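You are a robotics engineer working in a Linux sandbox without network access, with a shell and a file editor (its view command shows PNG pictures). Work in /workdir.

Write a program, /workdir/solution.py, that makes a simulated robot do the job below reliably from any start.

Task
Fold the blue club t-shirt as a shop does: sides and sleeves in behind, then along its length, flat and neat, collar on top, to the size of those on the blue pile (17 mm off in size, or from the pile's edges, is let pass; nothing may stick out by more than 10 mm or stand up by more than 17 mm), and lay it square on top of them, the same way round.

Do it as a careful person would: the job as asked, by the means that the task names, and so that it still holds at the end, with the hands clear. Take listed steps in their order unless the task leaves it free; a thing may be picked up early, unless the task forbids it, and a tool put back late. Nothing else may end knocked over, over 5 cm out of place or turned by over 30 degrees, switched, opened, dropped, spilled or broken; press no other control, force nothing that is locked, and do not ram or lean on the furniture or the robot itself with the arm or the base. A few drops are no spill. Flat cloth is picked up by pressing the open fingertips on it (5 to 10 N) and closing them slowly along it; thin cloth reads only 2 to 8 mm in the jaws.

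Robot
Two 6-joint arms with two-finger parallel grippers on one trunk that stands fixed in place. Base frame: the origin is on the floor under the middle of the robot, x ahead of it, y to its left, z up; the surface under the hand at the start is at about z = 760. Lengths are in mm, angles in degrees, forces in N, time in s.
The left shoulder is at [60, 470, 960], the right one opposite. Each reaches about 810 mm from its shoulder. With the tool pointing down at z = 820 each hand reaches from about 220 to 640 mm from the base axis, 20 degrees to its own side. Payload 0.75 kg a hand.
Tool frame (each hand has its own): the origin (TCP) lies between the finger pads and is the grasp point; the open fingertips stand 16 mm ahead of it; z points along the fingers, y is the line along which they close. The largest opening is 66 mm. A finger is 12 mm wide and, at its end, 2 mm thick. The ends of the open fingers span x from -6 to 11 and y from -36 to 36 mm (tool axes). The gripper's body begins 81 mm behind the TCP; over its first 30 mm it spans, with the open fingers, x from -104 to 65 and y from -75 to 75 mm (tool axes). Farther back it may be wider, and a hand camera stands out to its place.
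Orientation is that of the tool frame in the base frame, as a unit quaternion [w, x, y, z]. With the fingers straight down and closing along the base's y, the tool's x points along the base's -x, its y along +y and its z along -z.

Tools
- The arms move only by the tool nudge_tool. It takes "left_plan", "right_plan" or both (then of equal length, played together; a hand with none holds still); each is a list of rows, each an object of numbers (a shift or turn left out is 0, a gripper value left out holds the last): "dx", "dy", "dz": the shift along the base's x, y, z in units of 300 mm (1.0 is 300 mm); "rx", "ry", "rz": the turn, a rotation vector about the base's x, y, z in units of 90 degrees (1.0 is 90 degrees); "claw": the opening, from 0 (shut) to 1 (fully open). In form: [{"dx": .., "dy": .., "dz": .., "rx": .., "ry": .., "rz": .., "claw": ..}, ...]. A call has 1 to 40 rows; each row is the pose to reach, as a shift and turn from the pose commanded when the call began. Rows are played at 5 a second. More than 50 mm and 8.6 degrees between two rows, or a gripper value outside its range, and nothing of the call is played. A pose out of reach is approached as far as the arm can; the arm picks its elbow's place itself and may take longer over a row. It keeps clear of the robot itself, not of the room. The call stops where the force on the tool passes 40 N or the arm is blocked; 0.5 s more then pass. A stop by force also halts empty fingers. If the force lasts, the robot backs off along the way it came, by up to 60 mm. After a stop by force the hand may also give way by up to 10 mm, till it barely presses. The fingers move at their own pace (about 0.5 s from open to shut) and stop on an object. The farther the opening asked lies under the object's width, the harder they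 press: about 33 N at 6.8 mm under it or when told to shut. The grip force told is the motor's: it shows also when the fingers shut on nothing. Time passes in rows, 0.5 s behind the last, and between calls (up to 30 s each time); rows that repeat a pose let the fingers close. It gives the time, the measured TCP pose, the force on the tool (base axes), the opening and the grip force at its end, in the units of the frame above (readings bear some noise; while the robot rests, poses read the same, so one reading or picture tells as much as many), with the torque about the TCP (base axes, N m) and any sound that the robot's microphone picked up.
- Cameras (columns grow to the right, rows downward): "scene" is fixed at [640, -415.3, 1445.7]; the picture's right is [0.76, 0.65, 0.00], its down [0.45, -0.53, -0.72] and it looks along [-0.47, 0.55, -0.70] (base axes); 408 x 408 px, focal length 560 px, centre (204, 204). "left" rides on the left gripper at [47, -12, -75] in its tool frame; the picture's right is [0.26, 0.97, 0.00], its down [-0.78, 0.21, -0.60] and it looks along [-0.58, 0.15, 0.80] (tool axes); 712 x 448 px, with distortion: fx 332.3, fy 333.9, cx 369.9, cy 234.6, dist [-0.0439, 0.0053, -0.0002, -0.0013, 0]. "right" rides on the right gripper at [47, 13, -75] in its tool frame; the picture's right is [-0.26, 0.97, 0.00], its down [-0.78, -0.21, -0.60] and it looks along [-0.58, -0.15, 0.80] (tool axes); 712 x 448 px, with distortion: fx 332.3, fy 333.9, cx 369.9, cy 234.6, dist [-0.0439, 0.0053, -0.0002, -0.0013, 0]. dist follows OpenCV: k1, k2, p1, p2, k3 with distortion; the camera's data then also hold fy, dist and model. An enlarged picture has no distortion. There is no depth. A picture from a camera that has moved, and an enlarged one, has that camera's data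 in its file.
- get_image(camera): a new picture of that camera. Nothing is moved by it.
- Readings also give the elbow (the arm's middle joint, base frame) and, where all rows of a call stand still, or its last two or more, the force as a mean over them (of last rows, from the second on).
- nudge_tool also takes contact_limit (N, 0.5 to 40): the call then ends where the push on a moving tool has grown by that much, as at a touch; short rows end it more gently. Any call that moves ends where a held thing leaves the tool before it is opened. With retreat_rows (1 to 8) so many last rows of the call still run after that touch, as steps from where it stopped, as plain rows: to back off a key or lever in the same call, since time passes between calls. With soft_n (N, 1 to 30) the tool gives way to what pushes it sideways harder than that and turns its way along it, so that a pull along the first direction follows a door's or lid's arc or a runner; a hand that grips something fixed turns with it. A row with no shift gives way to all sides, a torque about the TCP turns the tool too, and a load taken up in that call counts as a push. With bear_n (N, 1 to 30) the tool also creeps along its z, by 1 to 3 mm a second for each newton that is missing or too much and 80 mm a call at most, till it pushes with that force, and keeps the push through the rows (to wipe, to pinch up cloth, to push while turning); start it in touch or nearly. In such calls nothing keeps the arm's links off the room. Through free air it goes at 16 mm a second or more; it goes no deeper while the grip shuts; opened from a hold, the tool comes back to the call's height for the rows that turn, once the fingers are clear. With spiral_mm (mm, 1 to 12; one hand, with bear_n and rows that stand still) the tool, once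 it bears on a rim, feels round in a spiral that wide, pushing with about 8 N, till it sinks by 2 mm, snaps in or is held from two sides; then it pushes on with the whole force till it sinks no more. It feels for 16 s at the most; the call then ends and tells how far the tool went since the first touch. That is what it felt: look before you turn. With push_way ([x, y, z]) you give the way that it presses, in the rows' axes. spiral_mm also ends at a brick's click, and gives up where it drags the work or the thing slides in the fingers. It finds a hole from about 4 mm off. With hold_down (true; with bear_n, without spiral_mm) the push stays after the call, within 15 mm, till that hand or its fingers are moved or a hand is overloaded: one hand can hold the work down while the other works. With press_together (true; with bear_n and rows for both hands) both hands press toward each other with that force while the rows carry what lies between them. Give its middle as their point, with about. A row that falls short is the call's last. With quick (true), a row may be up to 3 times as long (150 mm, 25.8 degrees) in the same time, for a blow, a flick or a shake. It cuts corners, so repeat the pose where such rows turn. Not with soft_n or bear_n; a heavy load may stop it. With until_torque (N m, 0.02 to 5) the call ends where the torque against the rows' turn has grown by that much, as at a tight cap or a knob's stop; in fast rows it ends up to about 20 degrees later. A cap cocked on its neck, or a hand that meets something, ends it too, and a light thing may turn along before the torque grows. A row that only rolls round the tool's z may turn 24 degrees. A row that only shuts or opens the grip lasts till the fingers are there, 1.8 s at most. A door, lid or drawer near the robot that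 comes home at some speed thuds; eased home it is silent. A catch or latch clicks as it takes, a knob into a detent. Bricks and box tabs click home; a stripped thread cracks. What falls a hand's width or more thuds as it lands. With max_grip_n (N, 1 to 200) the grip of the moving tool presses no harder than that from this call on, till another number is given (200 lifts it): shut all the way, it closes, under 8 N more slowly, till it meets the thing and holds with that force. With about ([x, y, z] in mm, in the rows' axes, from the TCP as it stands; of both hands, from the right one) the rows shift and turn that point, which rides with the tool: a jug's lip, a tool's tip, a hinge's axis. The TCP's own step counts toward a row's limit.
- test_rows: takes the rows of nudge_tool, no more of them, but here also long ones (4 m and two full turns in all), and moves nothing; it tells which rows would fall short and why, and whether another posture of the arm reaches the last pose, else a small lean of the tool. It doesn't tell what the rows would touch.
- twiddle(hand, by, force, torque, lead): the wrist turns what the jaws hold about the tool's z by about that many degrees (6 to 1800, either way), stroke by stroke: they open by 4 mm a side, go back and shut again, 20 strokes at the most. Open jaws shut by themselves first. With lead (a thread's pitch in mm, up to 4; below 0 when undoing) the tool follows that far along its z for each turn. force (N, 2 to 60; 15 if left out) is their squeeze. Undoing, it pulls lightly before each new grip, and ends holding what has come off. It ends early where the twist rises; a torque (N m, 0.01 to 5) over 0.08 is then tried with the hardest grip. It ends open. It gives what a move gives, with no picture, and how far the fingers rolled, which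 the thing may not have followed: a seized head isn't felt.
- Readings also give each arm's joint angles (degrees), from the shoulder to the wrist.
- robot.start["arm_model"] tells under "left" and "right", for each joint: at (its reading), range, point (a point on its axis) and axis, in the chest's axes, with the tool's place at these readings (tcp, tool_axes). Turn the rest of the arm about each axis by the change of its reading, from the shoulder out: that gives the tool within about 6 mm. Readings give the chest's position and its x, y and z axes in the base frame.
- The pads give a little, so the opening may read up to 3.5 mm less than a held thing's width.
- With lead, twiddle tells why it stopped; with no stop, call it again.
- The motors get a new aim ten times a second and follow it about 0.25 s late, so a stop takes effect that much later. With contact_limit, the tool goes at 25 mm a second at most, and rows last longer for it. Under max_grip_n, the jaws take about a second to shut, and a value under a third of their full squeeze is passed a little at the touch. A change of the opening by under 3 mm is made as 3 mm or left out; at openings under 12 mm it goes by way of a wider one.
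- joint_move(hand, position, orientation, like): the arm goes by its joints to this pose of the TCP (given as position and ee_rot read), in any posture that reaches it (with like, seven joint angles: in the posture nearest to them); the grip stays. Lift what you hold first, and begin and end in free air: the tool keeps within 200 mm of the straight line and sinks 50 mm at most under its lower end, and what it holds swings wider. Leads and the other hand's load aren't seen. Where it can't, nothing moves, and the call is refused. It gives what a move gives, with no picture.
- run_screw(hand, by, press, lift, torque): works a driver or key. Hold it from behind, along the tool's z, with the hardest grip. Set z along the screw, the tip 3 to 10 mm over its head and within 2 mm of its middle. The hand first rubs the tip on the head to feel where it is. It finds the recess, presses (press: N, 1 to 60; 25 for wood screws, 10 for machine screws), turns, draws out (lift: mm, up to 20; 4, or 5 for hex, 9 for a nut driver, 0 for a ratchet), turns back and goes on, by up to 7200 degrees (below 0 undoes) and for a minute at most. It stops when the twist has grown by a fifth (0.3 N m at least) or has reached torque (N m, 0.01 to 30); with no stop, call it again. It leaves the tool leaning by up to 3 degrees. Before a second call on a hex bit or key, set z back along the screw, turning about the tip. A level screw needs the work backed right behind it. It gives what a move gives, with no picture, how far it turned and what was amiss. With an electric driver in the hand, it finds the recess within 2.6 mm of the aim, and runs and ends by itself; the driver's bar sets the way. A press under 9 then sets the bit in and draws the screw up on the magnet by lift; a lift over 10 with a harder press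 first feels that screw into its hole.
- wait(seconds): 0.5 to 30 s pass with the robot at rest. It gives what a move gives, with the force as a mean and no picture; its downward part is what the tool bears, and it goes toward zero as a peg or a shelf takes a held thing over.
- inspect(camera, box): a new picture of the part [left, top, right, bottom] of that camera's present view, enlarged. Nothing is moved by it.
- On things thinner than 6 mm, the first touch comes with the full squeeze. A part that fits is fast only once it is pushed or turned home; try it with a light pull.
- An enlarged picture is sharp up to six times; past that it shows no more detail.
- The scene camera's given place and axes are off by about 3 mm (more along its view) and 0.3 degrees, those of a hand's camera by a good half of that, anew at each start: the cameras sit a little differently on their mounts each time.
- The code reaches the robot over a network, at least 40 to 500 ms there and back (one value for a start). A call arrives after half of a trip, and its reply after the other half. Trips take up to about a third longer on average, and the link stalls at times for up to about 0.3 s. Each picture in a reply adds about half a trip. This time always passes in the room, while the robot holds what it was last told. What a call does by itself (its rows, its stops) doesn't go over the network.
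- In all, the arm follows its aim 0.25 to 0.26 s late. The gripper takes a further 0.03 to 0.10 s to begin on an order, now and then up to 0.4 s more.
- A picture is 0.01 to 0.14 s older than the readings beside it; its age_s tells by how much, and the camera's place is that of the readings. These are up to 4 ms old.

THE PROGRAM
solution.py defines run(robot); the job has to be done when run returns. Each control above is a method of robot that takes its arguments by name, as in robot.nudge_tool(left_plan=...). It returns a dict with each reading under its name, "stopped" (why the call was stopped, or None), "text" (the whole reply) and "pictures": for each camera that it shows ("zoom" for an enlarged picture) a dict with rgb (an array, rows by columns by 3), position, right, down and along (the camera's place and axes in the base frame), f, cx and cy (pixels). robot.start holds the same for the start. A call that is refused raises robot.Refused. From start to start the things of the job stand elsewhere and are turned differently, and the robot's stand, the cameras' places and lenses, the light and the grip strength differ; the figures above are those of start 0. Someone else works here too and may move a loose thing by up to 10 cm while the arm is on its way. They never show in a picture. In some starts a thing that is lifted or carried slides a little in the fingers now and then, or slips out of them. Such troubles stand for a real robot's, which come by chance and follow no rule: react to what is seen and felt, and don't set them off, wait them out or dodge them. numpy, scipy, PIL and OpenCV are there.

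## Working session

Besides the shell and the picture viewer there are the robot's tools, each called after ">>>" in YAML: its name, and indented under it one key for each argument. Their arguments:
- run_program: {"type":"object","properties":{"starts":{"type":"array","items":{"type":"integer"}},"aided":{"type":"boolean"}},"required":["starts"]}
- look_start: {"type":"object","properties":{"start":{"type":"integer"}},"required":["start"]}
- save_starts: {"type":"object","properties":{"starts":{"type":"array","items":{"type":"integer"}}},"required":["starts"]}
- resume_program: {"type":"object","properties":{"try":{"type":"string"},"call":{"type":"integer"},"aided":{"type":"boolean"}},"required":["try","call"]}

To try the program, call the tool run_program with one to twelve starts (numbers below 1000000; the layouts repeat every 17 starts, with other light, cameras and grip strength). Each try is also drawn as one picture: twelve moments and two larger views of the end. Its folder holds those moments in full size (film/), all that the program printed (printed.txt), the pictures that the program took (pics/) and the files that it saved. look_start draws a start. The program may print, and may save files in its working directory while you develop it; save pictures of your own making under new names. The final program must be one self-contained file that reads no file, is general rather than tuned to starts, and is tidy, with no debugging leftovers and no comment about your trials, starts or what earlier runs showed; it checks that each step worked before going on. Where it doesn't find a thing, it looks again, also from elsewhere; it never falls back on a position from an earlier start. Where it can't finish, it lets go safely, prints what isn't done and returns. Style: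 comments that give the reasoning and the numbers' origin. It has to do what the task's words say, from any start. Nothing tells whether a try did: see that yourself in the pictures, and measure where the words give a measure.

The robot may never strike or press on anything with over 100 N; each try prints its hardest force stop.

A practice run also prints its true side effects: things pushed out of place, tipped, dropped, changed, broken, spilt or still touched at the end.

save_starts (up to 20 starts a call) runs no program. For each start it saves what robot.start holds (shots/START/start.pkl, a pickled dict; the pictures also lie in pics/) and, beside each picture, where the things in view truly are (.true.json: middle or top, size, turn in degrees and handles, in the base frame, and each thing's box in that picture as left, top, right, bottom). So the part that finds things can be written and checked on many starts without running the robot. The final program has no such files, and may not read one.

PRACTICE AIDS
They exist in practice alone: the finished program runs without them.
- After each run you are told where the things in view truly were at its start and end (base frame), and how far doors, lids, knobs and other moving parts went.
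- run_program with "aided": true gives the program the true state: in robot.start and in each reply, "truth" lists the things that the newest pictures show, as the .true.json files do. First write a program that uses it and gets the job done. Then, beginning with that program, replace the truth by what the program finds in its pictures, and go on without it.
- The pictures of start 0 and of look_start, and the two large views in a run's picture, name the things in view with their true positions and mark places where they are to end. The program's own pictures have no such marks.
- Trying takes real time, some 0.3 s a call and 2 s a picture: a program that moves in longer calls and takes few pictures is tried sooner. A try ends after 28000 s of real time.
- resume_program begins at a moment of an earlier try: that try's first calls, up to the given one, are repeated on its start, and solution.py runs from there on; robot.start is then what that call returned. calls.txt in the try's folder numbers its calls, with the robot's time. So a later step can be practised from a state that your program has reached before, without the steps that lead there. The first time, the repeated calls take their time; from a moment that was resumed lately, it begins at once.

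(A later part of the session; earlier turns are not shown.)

```bash
cd /workdir && cat src/c_arm.py
```

```text
# ---------------------------------------------------------------- arms

TIP = np.array([2.5, 0.0, 16.0])   # middle of the fingertips in the tool frame
JAWS = 66.0
# From the fingertips, in tool axes: the gripper's cross-shaped body; with it the open fingers and the wrist.
BODY = np.array([(x, side * y, z) for x, y in ((-106, 40), (-25, 75), (25, 75), (63, 40))
                 for side in (1, -1) for z in (-97.0, -135.0)])
HAND = np.vstack([BODY, [(x, y, 0) for x in (-9, 9) for y in (-36, 36)],
                  [(*heading(angle) * 52, -250) for angle in range(0, 360, 45)]])
WAYS = np.array([unit(np.r_[heading(angle), slope]) for angle in range(0, 360, 10) for slope in (-1, -0.4, 0, 0.4, 1)])
APART = 14.0      # the least gap between the hands; each may be some millimetres from where it is thought to be
MOST_TURN = 138.0   # of a hand from the way that its arm points; the wrist ends at 175, and leaning uses up some
# Friction holds the three big joints still while their aim is within this much of them.
PLAY = np.radians([0.27, 0.62, 0.55])
UPPER_ARM_KINK = 11.3   # the line shoulder-elbow leans this much more than the shoulder joint reads


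def tool_axes(facing, lean=0.0):
    """Fingers level on the table; the tool leans by `lean` degrees, its tips toward `facing`.

    The hand camera looks toward `facing` too, and the fingers close across it.
    """
    angles = np.stack(np.broadcast_arrays(facing, np.negative(lean)), -1)
    return Rotation.from_euler("ZY", angles, degrees=True).as_matrix() * (-1, 1, -1)


def tipped(axes, way, degrees):
    """Tool axes leaned so much, with the tips toward `way`."""
    turns = np.multiply.outer(np.radians(degrees), np.r_[-across(heading(way)), 0])
    return Rotation.from_rotvec(turns).as_matrix() @ axes


def gaps(left_tip, left_axes, right_tip, right_axes):
    """The gap between the hands for each pair from two stacks of tool axes, by the plane that parts them best."""
    left, right = (WAYS @ (tip[:, None] + axes @ HAND.T) for tip, axes in ((left_tip, left_axes), (right_tip, right_axes)))
    return (right.min(2) - left.max(2)[:, None]).max(2)


class Pose:
    """Where the fingertips truly are to be, with the tool's axes and the opening in mm."""

    def __init__(self, tip, axes, opening=None):
        self.tip, self.axes, self.opening = np.array(tip, float), axes, opening

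    def shifted(self, by, opening=None):
        return Pose(self.tip + by, self.axes, opening)

    def facing(self):
        """The way that a ridge of cloth between the jaws runs, in degrees."""
        return bearing(-across(self.axes[:2, 1]))

    def steps_to(self, other, step, turn):
        angle = np.degrees(norm(rotvec(other.axes @ self.axes.T)))
        return int(np.ceil(max(1, norm(other.tip - self.tip) / step, angle / turn)))

    def toward(self, other, share):
        turn = rot(rotvec(other.axes @ self.axes.T) * share)
        opening = other.opening
        if opening is not None and self.opening is not None:
            opening = self.opening + (opening - self.opening) * share
        return Pose(self.tip + (other.tip - self.tip) * share, turn @ self.axes, opening)


class Arm:
    """One arm's geometry, and the gap between its readings and the truth."""

    def __init__(self, name, start):
        self.name = name
        model = start["arm_model"][name]
        points = np.array(model["point"]) + start["chest position"]
        self.shoulder = points[1]
        self.upper, self.fore = norm(points[3] - points[1]), norm(points[5] - points[3])
        self.hand = norm(np.array(model["tcp"]) + start["chest position"] - points[5])
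        self.most_shoulder, self.most_bend = model["range"][1][1], model["range"][5][1]
        self.sightings = []
        self.moves = 0
        self.pile = None                       # the frame of the one thing that stands in the way
        self.read(start)
        self.aim = Pose(self.tcp, self.axes)   # the robot's aim, as a reading
        self.strain = np.zeros(3)              # where in its play each big joint rests
        self.offset = np.zeros(6)              # the usual gap from reading to aim, play apart
        self.rest = np.zeros(6)                # that gap after the last move

    def read(self, reply):
        w, x, y, z = reply[self.name + "_ee_rot"]
        self.tcp = np.array(reply[self.name + "_position"], float)
        self.axes = Rotation.from_quat([x, y, z, w]).as_matrix()
        self.opening = reply[self.name + "_grip_width"]
        self.joints = reply[self.name + "_joint angles"]

    def jacobian(self, tcp, axes):
        """How the tool moves and turns with each of the six joints, elbow up."""
        wrist = tcp - axes[:, 2] * self.hand
        out = unit(wrist - self.shoulder)
        span = min(norm(wrist - self.shoulder), self.upper + self.fore - 0.1)
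        pitch = unit([-out[1], out[0], 0.0])
        along = (self.upper ** 2 - self.fore ** 2 + span ** 2) / (2 * span)
        elbow = self.shoulder + out * along + np.cross(out, pitch) * np.sqrt(self.upper ** 2 - along ** 2)
        forearm = unit(wrist - elbow)
        bend = np.cross(forearm, axes[:, 2])
        bend = unit(bend * np.sign(bend @ pitch + 0.3 * norm(bend)) + 0.05 * pitch)
        points = np.array([self.shoulder, self.shoulder, elbow, wrist, wrist, wrist])
        directions = np.array([UP, pitch, pitch, forearm, bend, axes[:, 2]])
        return np.vstack([np.cross(directions, tcp - points).T, directions.T])

    def aims_for(self, readings, offset):
        """Aims that bring the tool to these readings: each joint is led on by its play."""
        aims, last = [], self.tcp - self.axes[:, 2] * self.hand
        for pose in readings:
            jacobian = self.jacobian(pose.tip, pose.axes)[:, :3]
            wrist = pose.tip - pose.axes[:, 2] * self.hand
            levers = jacobian[:3] + np.cross(jacobian[3:].T, wrist - pose.tip).T
            turns = np.linalg.solve(levers.T @ levers + 10.0 ** 2 * np.eye(3), levers.T @ (wrist - last))
            moving = np.abs(turns) * np.linalg.norm(levers, axis=0) > 0.7
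            self.strain = np.where(moving, PLAY * np.sign(turns), self.strain)
            lead = jacobian @ self.strain + offset
            aims.append(Pose(pose.tip + lead[:3], rot(lead[3:]) @ pose.axes, pose.opening))
            last = wrist
        return aims

    def arrived(self, aim, offset, trust):
        """Learn from where a move has ended. Without an aim, the robot has put its own back at the tool."""
        self.moves += 1
        self.aim = aim or Pose(self.tcp, self.axes)
        jacobian = self.jacobian(self.tcp, self.axes)
        gap = np.r_[self.aim.tip - self.tcp, rotvec(self.aim.axes @ self.axes.T)]
        if aim is None:
            offset = self.offset = np.zeros(6)
        usual = gap - jacobian[:, :3] @ self.strain
        self.offset = self.offset + trust * (usual - self.offset) * (aim is not None)
        self.strain = np.clip(np.linalg.lstsq(jacobian, gap - offset, rcond=None)[0][:3], -PLAY, PLAY)
        self.rest = gap - jacobian[:, :3] @ self.strain

    def carried(self, pose, shift):
        """The pose shifted a little by the big joints alone, so that the wrist's play stays out of it."""
        jacobian = self.jacobian(self.tcp, self.axes)[:, :3]
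        levers = jacobian[:3] + np.cross(jacobian[3:].T, self.axes @ TIP).T
        turns = np.linalg.solve(levers.T @ levers + 30.0 ** 2 * np.eye(3), levers.T @ shift)
        return Pose(pose.tip + levers @ turns, rot(jacobian[3:] @ turns) @ pose.axes)

    def note(self, view):
        """Learn from a located picture how far the tool is from its reading."""
        turn = view.axes @ view.told_axes.T
        shift = view.place + turn @ (self.tcp - view.told_place) - self.tcp
        scale = np.array([2.0] * 3 + [0.012] * 3)   # how well a picture tells it (mm, radians)
        rows = self.jacobian(self.tcp, self.axes) / scale[:, None]
        self.sightings.append((self.tcp, self.moves, rows.T @ rows, rows.T @ (np.r_[shift, rotvec(turn)] / scale)))

    def error(self, tcp, axes):
        """Shift and turn from reading to truth, as joint offsets fitted to near and recent sightings."""
        if not self.sightings:
            return np.zeros(6)
        places, moves, normals, sides = map(np.array, zip(*self.sightings[-40:]))
        weights = (0.5 + np.linalg.norm(places - tcp, axis=1) / 100 + 0.3 * np.minimum(self.moves - moves, 3)) ** -2
        offsets = np.linalg.solve(np.eye(6) / 0.04 ** 2 + np.tensordot(weights, normals, 1), weights @ sides)
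        return self.jacobian(tcp, axes) @ offsets

    def truth_of(self, tcp, axes, opening=None):
        error = self.error(tcp, axes)
        axes = rot(error[3:]) @ axes
        return Pose(tcp + error[:3] + axes @ TIP, axes, opening)

    def reading_for(self, pose):
        """The reading at which the tool truly has this pose."""
        tcp = pose.tip - pose.axes @ TIP
        error = self.error(tcp, pose.axes)
        error = self.error(tcp - error[:3], rot(-error[3:]) @ pose.axes)
        return tcp - error[:3], rot(-error[3:]) @ pose.axes

    def spare(self, tip, axes):
        """Degrees (or mm of clearance) left to the nearest limit, for a stack of tool axes."""
        error = self.error(tip - axes[0] @ TIP, axes[0])
        pointing = axes[:, :, 2] @ rot(-error[3:]).T
        wrist = tip - error[:3] - axes @ TIP - pointing * self.hand - self.shoulder
        span, radius = np.linalg.norm(wrist, axis=1), np.linalg.norm(wrist[:, :2], axis=1)
        cosine = (self.upper ** 2 - self.fore ** 2 + span ** 2) / (2 * span * self.upper)
        upper = np.arctan2(radius, wrist[:, 2]) - np.arccos(np.minimum(cosine, 1))
        elbow = self.upper * np.c_[wrist[:, :2] * (np.sin(upper) / radius)[:, None], np.cos(upper)]
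        forearm = (wrist - elbow) / self.fore
        pitch = np.c_[-wrist[:, 1], wrist[:, 0], 0 * radius] / radius[:, None]
        ahead, aside, under = (np.sum(pointing * axis, 1) for axis in (forearm, pitch, np.cross(pitch, forearm)))
        bend, roll = np.degrees([np.arctan2(np.hypot(aside, under), ahead), np.arctan2(np.abs(aside), under)])
        body = tip + np.swapaxes(axes @ BODY.T, 1, 2)
        if self.pile is not None:
            over = np.abs(self.pile.local(body)) < (PILE_LENGTH / 2 + 25, PILE_WIDTH / 2 + 25)
            body[..., 2] -= PILE_TOP * over.all(2)
        clearance = body[..., 2].min(1) - TABLE_Z
        # Kept in hand: 12 mm of stretch, 1.5 degrees at the shoulder, 6 at the wrist and 8 mm under the
        # gripper's body. Near the straight wrist, or bent upward from it, the forearm would roll over.
        return np.min([(self.upper + self.fore - 12 - span) / 5, self.most_bend - 6 - bend, clearance - 8,
                       self.most_shoulder - 1.5 - np.degrees(upper) + UPPER_ARM_KINK, bend - 20, 95 - roll], 0)

    def leaned(self, pose):
        """The pose, leaned in the arm's plane no more than the arm needs to reach it, and what is then spare."""
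        axes = tipped(pose.axes, bearing(pose.tip - self.shoulder), sorted(range(-60, 110), key=abs))
        spare = self.spare(pose.tip, axes)
        best = np.argmax(np.minimum(spare, 0))
        return Pose(pose.tip, axes[best], pose.opening), spare[best]

    def within_reach(self, pose):
        """The pose with the lean that it needs; if no lean will do, it is drawn in toward the shoulder."""
        inward = np.r_[unit((self.shoulder - pose.tip)[:2]), 0.0]
        for short in range(0, 300, 3):
            near, spare = self.leaned(pose.shifted(inward * short, pose.opening))
            if spare >= 0:
                break
        return near

    def upright(self, tip, opening=None, turn=0.0):
        """Fingers down at `tip`, turned so much from the way that the arm points."""
        return Pose(tip, tool_axes(bearing(tip - self.shoulder) + turn), opening)

    def halfway(self, first, second):
        """The pose between two others. The wrist can't roll round by the back, so it takes the long way."""
        middle = first.toward(second, 0.5)
        turns = [wrap(pose.facing() - bearing(pose.tip - self.shoulder)) for pose in (first, second)]
        return self.upright(middle.tip, middle.opening, np.mean(turns)) if np.ptp(turns) > 130 else middle

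    def stances(self, tip, ridge, turns):
        """The best ways to stand at `tip` with both fingertips level, for a ridge of cloth that runs along
        `ridge`, the hand's turn being between the two `turns`: their faults, and their tool axes."""
        straight = bearing(tip - self.shoulder)
        turn, lean = np.mgrid[0:360:5, -52:53:4].reshape(2, -1)
        turn = wrap(turn + ridge - straight)
        axes = tool_axes(straight + turn, lean)
        fault = (wrap(2 * (straight + turn - ridge)) / 2) ** 2 + 0.1 * lean ** 2 + 0.005 * turn ** 2
        fault[(self.spare(tip, axes) < 0.5) | (turn < turns[0]) | (turn > turns[1])] = np.inf
        best = np.argsort(fault)[:150]
        return fault[best], axes[best]


class Trouble(Exception):
    """A step has not worked; what lies on the table has to be looked at afresh."""


class Rig:
    """Both arms and their cameras."""

    def __init__(self, robot):
        self.robot = robot
        self.arms = {hand: Arm(hand, robot.start) for hand in HANDS}
        self.map = None

    def pose(self, hand):
        """Where the hand truly is."""
        arm = self.arms[hand]
        return arm.truth_of(arm.tcp, arm.axes, arm.opening)

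    def send(self, rows, **options):
        """One call of the arms' tool; the rows are aims, for each hand."""
        arguments = {}
        for hand in rows[0]:
            start = self.arms[hand].aim
            arguments[hand + "_plan"] = plan = []
            for pose in (row[hand] for row in rows):
                values = np.r_[(pose.tip - start.tip) / 300, rotvec(pose.axes @ start.axes.T) / (np.pi / 2)]
                plan.append(dict(zip(("dx", "dy", "dz", "rx", "ry", "rz"), map(float, values))))
                if pose.opening is not None:
                    plan[-1]["claw"] = float(np.clip(pose.opening / JAWS, 0, 1))
        reply = self.robot.nudge_tool(**arguments, **options)
        for arm in self.arms.values():
            arm.read(reply)
        return reply

    def play(self, plans, fine=False, **options):
        """Play rows of true poses, as many for each hand. Fine moves go on from the last one's error."""
        offsets = {hand: self.arms[hand].rest if fine else self.arms[hand].offset for hand in plans}
        aims = {}
        for hand, plan in plans.items():
            arm = self.arms[hand]
            aims[hand] = arm.aims_for([Pose(*arm.reading_for(pose), pose.opening) for pose in plan], offsets[hand])
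        rows, last = [], {hand: self.arms[hand].aim for hand in plans}
        for poses in zip(*aims.values()):   # no step may pass 50 mm or 8.6 degrees
            row = dict(zip(plans, poses))
            parts = max(last[hand].steps_to(row[hand], 49.5, 8.5) for hand in plans)
            rows += [{hand: last[hand].toward(row[hand], (i + 1) / parts) for hand in plans} for i in range(parts)]
            last = row
        for first in range(0, len(rows), 40):
            part = rows[first:first + 40]
            reply, trouble = self.send(part, **options), None
            for hand in plans:
                arm, aim = self.arms[hand], Pose(part[-1][hand].tip, part[-1][hand].axes)
                lost = reply["stopped"] or norm(aim.tip - arm.tcp - arm.offset[:3]) > 40
                # Only a free arm tells its usual error; the first moves and a limit of reach tell most.
                free = arm.opening > 20 and not fine and first + 40 >= len(rows)
                trust = 1.0 if hand + " hand out of reach" in reply["text"] else max(0.25, 1 / (1.3 + arm.moves)) * free
                arm.arrived(None if lost else aim, offsets[hand], trust)
                if lost:
                    trouble = reply["stopped"] or "the %s arm fell short" % hand
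            if trouble:
                raise Trouble("a move has failed: %s" % trouble)

    def reachable(self, poses, linked):
        """The poses as the arms can take them. Linked hands hold one cloth: where one falls short, both give way."""
        for _ in range(3):
            near = {hand: self.arms[hand].within_reach(pose) for hand, pose in poses.items()}
            short = max((near[hand].tip - poses[hand].tip for hand in poses), key=norm)
            if not linked or norm(short) < 1:
                break
            poses = {hand: pose.shifted(short, pose.opening) for hand, pose in poses.items()}
        if len(near) == 2:   # where the hands come close, the left one leans out of the way
            left, right = near["left"], near["right"]
            axes = tipped(left.axes, bearing(right.tip - left.tip), np.arange(0, 60, 2.0))
            room = np.minimum(gaps(left.tip, axes, right.tip, right.axes[None])[:, 0], APART)
            room[1:] += 5 * np.minimum(self.arms["left"].spare(left.tip, axes)[1:], 0)
            near["left"] = Pose(left.tip, axes[np.argmax(room)], left.opening)
            if room.max() < APART - 6: print('DBG close', room.max(), left.tip, right.tip)
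        return near

    def stances(self, grips):
        """Level poses for one hand or both, clear of each other; `grips` holds what Arm.stances takes."""
        faults, axes = zip(*(self.arms[hand].stances(*grip) for hand, grip in grips.items()))
        tips, fault = [grip[0] for grip in grips.values()], faults[0]
        if len(grips) == 2:
            fault = np.where(gaps(tips[0], axes[0], tips[1], axes[1]) < APART, np.inf, np.add.outer(*faults))
        if np.isinf(fault.min()):
            return None
        best = np.unravel_index(np.argmin(fault), fault.shape)
        return {hand: Pose(tip, stack[i]) for hand, tip, stack, i in zip(grips, tips, axes, best)}

    def go(self, *waypoints, step=42.0, turn=7.5, stay=0, linked=False):
        """Lead the hands through waypoints (each a pose for every hand), leaning them as reach demands."""
        last, rows = {hand: self.pose(hand) for hand in waypoints[0]}, []
        for poses in waypoints:
            poses = self.reachable(poses, linked)
            middle = {hand: self.arms[hand].halfway(last[hand], poses[hand]) for hand in poses}
            count = max(middle[hand].steps_to(poses[hand], step / 2, turn / 2) for hand in poses)
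            for share in np.linspace(0, 2, count + 1)[1:]:
                ends = (last, middle, share) if share < 1 else (middle, poses, share - 1)
                rows.append(self.reachable({h: ends[0][h].toward(ends[1][h], ends[2]) for h in poses}, linked))
            last = poses
        self.play({hand: [row[hand] for row in rows + rows[-1:] * stay] for hand in last})

    def settle(self, tips, tolerance=2.0, tries=2):
        """Friction leaves the fingertips some millimetres off: move on by what is missing."""
        for _ in range(tries):
            plans = {}
            for hand, tip in tips.items():
                now = self.pose(hand)
                if norm(tip - now.tip) > tolerance:
                    plans[hand] = [self.arms[hand].carried(now, (tip - now.tip) * share) for share in (0.6, 1.0)]
            if not plans:
                break
            self.play(plans, fine=True)

    def grip(self, openings):
        """Move the fingers alone."""
        self.send([{hand: self.arms[hand].aim.shifted(0, opening) for hand, opening in openings.items()}])

    def view(self, hand, picture):
        """A hand camera's picture, with its pose as far as the arm's errors are known."""
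        arm = self.arms[hand]
        view = View(picture, hand, arm.opening)
        error = arm.error(arm.tcp, arm.axes)
        turn = rot(error[3:])
        view.place = arm.tcp + error[:3] + turn @ (view.told_place - arm.tcp)
        view.axes = turn @ view.told_axes
        return view

    def look(self, hand):
        view = self.view(hand, self.robot.get_image(camera=hand)["pictures"][hand])
        if self.map is not None and self.map.locate(view):
            self.arms[hand].note(view)
        return view
```

```bash
cd /workdir && cat src/d_sight.py src/e_cloth.py
```

```text
# ---------------------------------------------------------------- what lies on the table

BLUE = 0.15   # the shirts' blueness is over 0.3 even in shade; that of the cover and the print is under 0.05

# Shapes are in mm: (toward the collar, to the left of that). The pile's were measured on its top shirt.
PILE_TOP = 42.0
PILE_LENGTH, PILE_WIDTH = 222.0, 180.0


def mirrored(half):
    """A whole outline from its left half."""
    half = np.array(half, float)
    return np.vstack([half, half[::-1] * (1, -1)])


PILE_OUTLINE = mirrored([(-110, 70), (-102, 83), (-75, 87), (80, 90), (90, 84), (99, 61), (108, 50), (98, 20)])
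PILE_PRINT = mirrored([(-80, 12), (-55, 12), (2, 36)])


def cells_in(polygon):
    mask = np.zeros(GRID_SHAPE, np.uint8)
    cv2.fillPoly(mask, [np.int32(np.round(to_cells(polygon) * 8))], 1, shift=3)
    return mask > 0


def sample(image, xy):
    """Values of a top view at table points."""
    cells = to_cells(xy)
    return ndimage.map_coordinates(image.astype(np.float32), [cells[..., 1], cells[..., 0]], order=1, mode="nearest")


def depth_in(mask):
    """Distance from the mask's rim in mm, positive inside."""
    inside, outside = (cv2.distanceTransform(m.astype(np.uint8), cv2.DIST_L2, 5) for m in (mask, ~mask))
    return np.where(mask, inside - 0.5, 0.5 - outside) * CELL


def largest_part(mask):
    count, labels, stats, _ = cv2.connectedComponentsWithStats(mask.astype(np.uint8))
    return labels == 1 + np.argmax(stats[1:, cv2.CC_STAT_AREA]) if count > 1 else mask


def along_rim(polygon, spacing=6.0):
    """Evenly spaced points on a polygon."""
    pieces = zip(polygon, np.roll(polygon, -1, 0))
    return np.vstack([np.linspace(a, b, max(1, int(norm(b - a) / spacing)), endpoint=False) for a, b in pieces])


class Frame:
    """A place on the table with a heading in degrees."""

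    def __init__(self, origin, angle):
        self.origin, self.angle = np.array(origin, float), float(angle)
        self.axes = np.array([heading(angle), across(heading(angle))])

    def __call__(self, points):
        return self.origin + np.asarray(points, float) @ self.axes

    def local(self, xy):
        return (np.asarray(xy, float)[..., :2] - self.origin) @ self.axes.T


def search_shape(evidence, polygons, rim):
    """The frame in which a shape (an outline, then its holes) covers most of the evidence (-1 to 1) and
    least of it lies just outside the points of its `rim`; with the share that agrees."""
    coarse = 4
    small = cv2.resize(evidence.astype(np.float32), None, fx=1 / coarse, fy=1 / coarse, interpolation=cv2.INTER_AREA)
    size, middle = CELL * coarse, (polygons[0].min(0) + polygons[0].max(0)) / 2
    half = int(np.linalg.norm(polygons[0] - middle, axis=1).max() / size) + 6
    best = (-np.inf, None)
    for angle in range(0, 360, 4):
        turned = Frame((half, half), angle)
        body, band = np.zeros((2, 2 * half + 1, 2 * half + 1), np.uint8)
        cv2.fillPoly(body, [np.int32(np.round(turned((p - middle) / size)[:, ::-1] * 8)) for p in polygons], 1, shift=3)
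        band[tuple(np.int32(np.round(turned((rim - middle) / size))).T)] = 1
        weights = np.float32(np.where(grow(band, 3), 2.0 * body - 1, 0.3 * body))
        scores = cv2.filter2D(small, -1, weights / np.abs(weights).sum(), borderType=cv2.BORDER_CONSTANT)
        _, score, _, cell = cv2.minMaxLoc(scores)
        if score > best[0]:
            place = Frame(from_cells((np.array(cell) + 0.5) * coarse - 0.5), angle)
            best = (score, Frame(place(-middle), angle))
    return best


def snap(frame, points, mask, seen, scale=3.0):
    """Move a frame till its points lie on the mask's rim; points far from the rim count little."""
    depth, known = depth_in(mask), shrink(seen, 3)

    def moved(x):
        return Frame(frame.origin + x[:2] * 10, frame.angle + x[2] * 3)

    points = points[sample(known, frame(points)) > 0.5]
    if len(points) < 10:
        return frame
    return moved(least_squares(lambda x: sample(depth, moved(x)(points)), np.zeros(3), loss="cauchy",
                               f_scale=scale, diff_step=None, x_scale=1.0, jac="3-point").x)


def table_edge(views):
    """The x at which the red cover begins; the table's edge runs along y."""
    colours, seen = top_view(views)
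    colours = colours.astype(np.float32) + 5
    red = (colours[..., 0] > 2 * colours[..., 1]) & (colours[..., 0] > 1.6 * colours[..., 2])
    middle = np.abs(GRID_XY[0, :, 1] - 150) < 350
    share = red[:, middle].sum(1) / np.maximum(seen[:, middle].sum(1), 50)
    covered = np.flatnonzero(ndimage.minimum_filter1d(share, 15, origin=-7) > 0.04)
    if not len(covered):
        raise Trouble("the table's edge is not in view")
    return float(GRID_XY[covered[0], 0, 0])


def blue_in(views, height):
    """Where the views show blue at this height, and where they show anything."""
    colours, seen = top_view(views, height)
    return (blueness(cv2.GaussianBlur(colours, (0, 0), 0.8)) > BLUE) & seen, seen


def find_pile(views):
    """The frame of the pile's top shirt, by its outline and its print; None if it is not in view."""
    blue, seen = blue_in(views, PILE_TOP - 5)
    score, frame = search_shape(2.0 * blue - seen, [PILE_OUTLINE, PILE_PRINT], np.vstack([along_rim(PILE_OUTLINE), along_rim(PILE_PRINT)]))
    print('DBG pile score', round(score, 2))
    if score < 0.55:
        return None
    solid = ndimage.binary_fill_holes(shrink(grow(blue, 5), 5))
    return snap(frame, along_rim(PILE_OUTLINE), solid, seen)


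class Sight:
    """The loose shirt from above: its outline, and its print."""

    def __init__(self, views, pile, height=6.0):
        self.views, self.height = views, height
        votes = np.zeros(GRID_SHAPE, np.float32)
        self.seen = np.zeros(GRID_SHAPE, bool)
        for view in views:
            colours, seen, coarse = view.from_above(height)
            if pile is not None:
                seen &= ~self.behind(pile, view, height)
            tint = blueness(cv2.GaussianBlur(colours, (0, 0), 0.8))
            # A raised fold hides the cover from one side only, so red that is seen outweighs blue.
            # Grey may be cover, but also print, deep shade or an arm.
            light = colours.max(2)
            blue = tint > BLUE * np.clip(light / 70, 0.35, 1)   # in deep shade all colours fade
            vote = np.where(blue, 1.0, np.where(tint < -0.25, -4.0, -0.9 * (light > 60)))
            votes += seen * vote / np.maximum(coarse, 0.7) ** 3
            self.seen |= seen
        self.blue = grow(shrink(votes > 0, 1), 1)
        # The print is white: gaps of its size within the blue are cloth too.
        self.cloth = ndimage.binary_fill_holes(largest_part(shrink(grow(self.blue, 4), 4)))
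        self.area = self.cloth.sum() * CELL ** 2
        self.points = GRID_XY[self.cloth].astype(float)
        self.depth = depth_in(self.cloth)

    @staticmethod
    def behind(pile, view, height):
        """The cells that the pile hides from a camera; its lower shirt may stand out by 15 mm."""
        corners = pile(mirrored([(-PILE_LENGTH / 2 - 12, PILE_WIDTH / 2 + 15), (PILE_LENGTH / 2 + 15, PILE_WIDTH / 2 + 15)]))
        above = view.place[2] - TABLE_Z
        shadow = view.place[:2] + (corners - view.place[:2]) * (above - height) / (above - PILE_TOP)
        return cells_in(cv2.convexHull(np.float32(np.vstack([corners, shadow])))[:, 0])

    def tip(self, way, inset=15.0):
        """The spot just inside the cloth's farthest end in this direction, and the way that end points."""
        inner = self.points[sample(self.depth, self.points) > 4]
        end = inner[np.argmax(inner @ way)]
        near = self.points[np.linalg.norm(self.points - end, axis=1) < 40]
        out = unit(end - near.mean(0))
        return end - out * (inset - 5), out

    def corner(self, near, out, radius):
        """The cloth's corner that points toward `out`, within `radius` of `near`; None if there is none."""
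        inner = self.points[sample(self.depth, self.points) > 3]
        inner = inner[np.linalg.norm(inner - near, axis=1) < radius + 8]
        corner = inner[np.argmax(inner @ out)] + out * 4 if len(inner) else None
        return corner if len(inner) and norm(corner - near) < radius else None

    def ends(self):
        """The two tips that lie farthest apart, the left one first."""
        hull = cv2.convexHull(np.float32(self.points))[:, 0].astype(float)
        gaps = hull[:, None] - hull
        way = unit(gaps[np.unravel_index(np.argmax(np.linalg.norm(gaps, axis=2)), gaps.shape[:2])])
        way = way * np.sign(way[1] or 1)
        return self.tip(way), self.tip(-way)

    def reach(self, point, way, most=70.0):
        """How far the cloth goes on from a point in this direction; negative if it ends before the point."""
        steps = np.arange(-most, most, 0.5)
        inside = sample(self.depth, point + np.outer(steps, way)) > 0
        return float(steps[np.flatnonzero(inside)[-1]]) if inside.any() else -most

    def agrees(self, view, pile, spot):
        """Whether a closer picture still shows the cloth round this spot where it was."""
        close = Sight([view], pile)
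        zone = close.seen & self.seen & (np.linalg.norm(GRID_XY - spot[:2].astype(np.float32), axis=2) < 90)
        wrong = zone & ((close.blue & (self.depth < -14)) | (~close.blue & shrink(self.blue, 8)))
        return wrong.sum() < 0.12 * zone.sum() + 30


# The shirt as it lies flat, from the middle of its hem; measured on pictures of it.
SHIRT = mirrored([(0, 157), (242, 159), (236, 200), (315, 248), (372, 165), (408, 72), (424, 53), (412, 35)])
SHIRT_PRINT = mirrored([(200, 55), (228, 55), (322, 45)])
SHIRT_LENGTH, SHIRT_SIDE = 424.0, 157.0
SLEEVE_TIP = SHIRT[3]


def cut(polygon, point, away):
    """What is left of a polygon when all beyond `point`, in the direction `away`, is taken off."""
    beyond = (polygon - point) @ np.asarray(away, float)
    kept = []
    for a, b, over_a, over_b in zip(polygon, np.roll(polygon, -1, 0), beyond, np.roll(beyond, -1)):
        if over_a <= 0:
            kept.append(a)
        if over_a * over_b < 0:
            kept.append(a + (b - a) * over_a / (over_a - over_b))
    return np.array(kept)


def between(left, right):
    """The shirt between two lines along it."""
    return cut(cut(SHIRT, (0, left), (0, 1)), (0, right), (0, -1))


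class Lie:
    """Where a flat part of the shirt lies. Only its true edges are fitted, unless it is `whole`."""

    def __init__(self, sight, part, whole=False):
        rim = along_rim(part)
        rim = rim[[whole or cv2.pointPolygonTest(np.float32(SHIRT), tuple(point), True) < 1.5 for point in rim]]
        _, frame = search_shape(2.0 * sight.cloth - sight.seen, [part], rim)
        self.frame = frame = snap(frame, rim, sight.cloth, sight.seen)
        self.misfit = float(np.minimum(np.abs(sample(sight.depth, frame(rim))), 15).mean())
        # Only the front bears a print.
        self.front = (cells_in(frame(SHIRT_PRINT)) & sight.cloth & ~sight.blue).sum() * CELL ** 2 > 200


def flat_side(sight):
    """The lie of a sleeve with its shoulder and armpit, and its side (1 or -1); None if none lies flat."""
    part = np.vstack([[(120, 158)], SHIRT[1:6], [(400, 30), (330, 10), (215, 85)]])
    lie, side = min(((Lie(sight, part * (1, side)), side) for side in (1, -1)), key=lambda known: known[0].misfit)
    print('DBG side', round(lie.misfit, 1), side, lie.front, round(lie.frame.angle))
    return (lie, side) if lie.misfit < 3.3 else None   # mm; true fits are off by 1 to 3, false ones by 4 and more


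# ---------------------------------------------------------------- handling cloth

# Hand poses (x, y, height, facing, lean) whose pictures together show the whole work place,
# and those that show the pile's side of the table.
OVER_SHIRT = {"left": (370, 170, 410, -60, 10), "right": (332, -445, 435, 108, -12)}
OVER_PILE = {"left": (290, 400, 420, -15, -4), "right": (374, -300, 400, 10, -8)}


def outlook(places, ahead=0.0):
    return {hand: Pose(at((x + ahead, y), height), tool_axes(facing, lean), JAWS)
            for hand, (x, y, height, facing, lean) in places.items()}


def both(opening):
    return dict.fromkeys(HANDS, opening)


class Bench:
    """The table with the pile on it, and the plain moves of work with cloth."""

    def __init__(self, robot):
        self.rig = rig = Rig(robot)
        pictures = robot.start["pictures"]
        views = [View(pictures["scene"], "scene")] + [rig.view(hand, pictures[hand]) for hand in HANDS]
        for places in (OVER_PILE, OVER_SHIRT):
            rig.go(outlook(places))
            views += [rig.look(hand) for hand in HANDS]
        rig.map = TableMap(views)
        for hand, view in zip(HANDS, views[-2:]):
            rig.arms[hand].note(view)
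        self.edge = table_edge(views)
        self.set_pile(find_pile(views[-4:]))
        self.sight = Sight(views[-2:], self.pile)

    def set_pile(self, frame):
        self.pile = frame
        for arm in self.rig.arms.values():
            arm.pile = frame

    def look(self, hands):
        """Pictures from these hands; what they show of the cover for the first time extends the map."""
        views = [self.rig.look(hand) for hand in hands]
        for view in views:
            if view.located:
                self.rig.map.add(view, only_new=True)
        return views

    def survey(self, height=6.0):
        """Look at the shirt from above with both hands; its widest part is so high."""
        self.rig.go(outlook(OVER_SHIRT, max(0.0, self.edge - 240)))
        self.sight = Sight(self.look(HANDS), self.pile, height)
        return self.sight

    def stances(self, grips, spin=0.0, most=MOST_TURN):
        """Poses for pinches (for each hand a spot, and the way that the ridge is to run) after which the
        wrists can still turn by `spin`; None if they are out of reach."""
        if any(spot is None for spot, _ in grips.values()):
            return None
        turns = (-MOST_TURN - min(spin, 0), most - max(spin, 0))
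        return self.rig.stances({hand: (at(spot), ridge, turns) for hand, (spot, ridge) in grips.items()})

    def take(self, choose, openings, least=0.3, height=1.5):
        """Pinch the cloth at the poses that `choose` picks from the sight; a miss is followed by a fresh look."""
        for miss in range(3):
            poses = choose()
            if poses is None:
                raise Trouble("the cloth is out of reach")
            if self.pinch(poses, openings, height - 2 * miss):
                if all(least < self.rig.arms[hand].opening < 14 for hand in poses):
                    return
                self.let_go(openings)
            self.survey(self.sight.height)
        raise Trouble("the fingers got no hold of the cloth")

    def pinch(self, poses, openings, height):
        """Shut the fingers on the table at these poses, unless a look from close by shows the shirt moved."""
        rig = self.rig
        rig.go({**outlook(OVER_PILE), **{hand: pose.shifted(UP * 75, JAWS) for hand, pose in poses.items()}})
        if not all([self.sight.agrees(rig.look(hand), self.pile, pose.tip) for hand, pose in poses.items()]):
            print('DBG moved')
            return False
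        rig.go({hand: pose.shifted(UP * (height + 26), openings[hand]) for hand, pose in poses.items()})
        for above in (20.0, 0.0):
            rig.settle({hand: pose.tip + UP * (height + above) for hand, pose in poses.items()}, tries=1)
        rig.grip(dict.fromkeys(poses, 0.0))
        print('DBG pinch', {h: (rig.pose(h).tip - p.tip, rig.arms[h].opening, round(p.facing()), round(np.degrees(np.arccos(min(1, -p.axes[2, 2]))))) for h, p in poses.items()})
        return True

    def check_hold(self, hands):
        for hand in hands:
            if self.rig.arms[hand].opening < 0.2:   # empty jaws read 0, two layers of cloth about 2
                raise Trouble("the cloth has slipped from the %s hand" % hand)

    def let_go(self, openings):
        self.rig.grip(openings)
        self.rig.go({hand: self.rig.pose(hand).shifted(UP * 90) for hand in openings})

    def put_down(self):
        """After a mishap: lower whatever the hands still hold onto the free part of the table, and let go."""
        arms = self.rig.arms
        holding = [hand for hand in HANDS if 0.2 <= arms[hand].opening < 15]
        try:
            tips = {hand: self.rig.pose(hand).tip for hand in holding}
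            if holding and max(tip[2] for tip in tips.values()) > TABLE_Z + 40:
                middle = np.mean(list(tips.values()), 0)
                shift = np.array([self.edge + 150, min(middle[1], -80.0), middle[2]]) - middle
                self.rig.go(*({hand: arms[hand].upright(np.r_[(tip + shift)[:2], z]) for hand, tip in tips.items()}
                              for z in (max(middle[2], TABLE_Z + 200), TABLE_Z + 35)), linked=True)
        finally:
            self.let_go(both(40.0))

    def lay_line(self, start, end):
        """Hang the shirt from the right hand and lay it in a line: its farthest corner comes to lie free."""
        rig = self.rig
        lifted = rig.pose("right").shifted(UP * 100)
        rig.go({"right": lifted}, {"right": Pose(at(start, 540), tool_axes(5))}, stay=3)
        self.check_hold(["right"])
        rig.go(*({"right": Pose(tip, tool_axes(5))} for tip in (at(start, 510), at(end + unit(start - end) * 60, 30), at(end, 18))))
        self.let_go({"right": 30.0})


class Hold:
    """The shirt in both hands. Moves are given in a frame that goes with the shirt, and the wrists turn with it.

    A place is (frame, d, n, height); each of the last three is one number, or one for each hand.
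    """

    def __init__(self, bench, frame):
        self.bench, self.rig, self.angle = bench, bench.rig, frame.angle
        poses = [self.rig.pose(hand) for hand in HANDS]
        self.d, self.n = frame.local([pose.tip for pose in poses]).T
        straights = [bearing(pose.tip - self.rig.arms[hand].shoulder) for hand, pose in zip(HANDS, poses)]
        self.facings = [straight + wrap(pose.facing() - straight) for straight, pose in zip(straights, poses)]

    def grips(self, frame, *place):
        """For each hand: the hand's name, its arm, where its fingertips are, and its turn."""
        for hand, facing, d, n, height in zip(HANDS, self.facings, *(np.broadcast_to(value, 2) for value in place)):
            arm, tip = self.rig.arms[hand], at(frame((d, n)), height)
            turn = facing + wrap(frame.angle - self.angle) - bearing(tip - arm.shoulder)
            yield hand, arm, tip, np.clip(turn, -MOST_TURN, MOST_TURN)

    def poses(self, *place):
        return {hand: arm.upright(tip, None, turn) for hand, arm, tip, turn in self.grips(*place)}

    def move(self, *places, **options):
        self.rig.go(*(self.poses(*place) for place in places), linked=True, **options)
        self.bench.check_hold(HANDS)

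    def lower(self, *places, step=18.0):
        """The same, slowly, and ending just at the last place with the fingertips level if they can be."""
        last = self.rig.stances({hand: (tip, bearing(tip - arm.shoulder) + turn, np.clip((turn - 30, turn + 30), -MOST_TURN, MOST_TURN))
                                 for hand, arm, tip, turn in self.grips(*places[-1])}) or self.poses(*places[-1])
        self.rig.go(*(self.poses(*place) for place in places[:-1]), last, linked=True, step=step)
        self.rig.settle({hand: pose.tip for hand, pose in last.items()}, 2.5, 1)
        print('DBG lowered', {h: (self.rig.pose(h).tip - p.tip, self.rig.arms[h].opening, round(p.facing()), round(np.degrees(np.arccos(min(1, -p.axes[2, 2]))))) for h, p in last.items()})
        self.bench.check_hold(HANDS)
```

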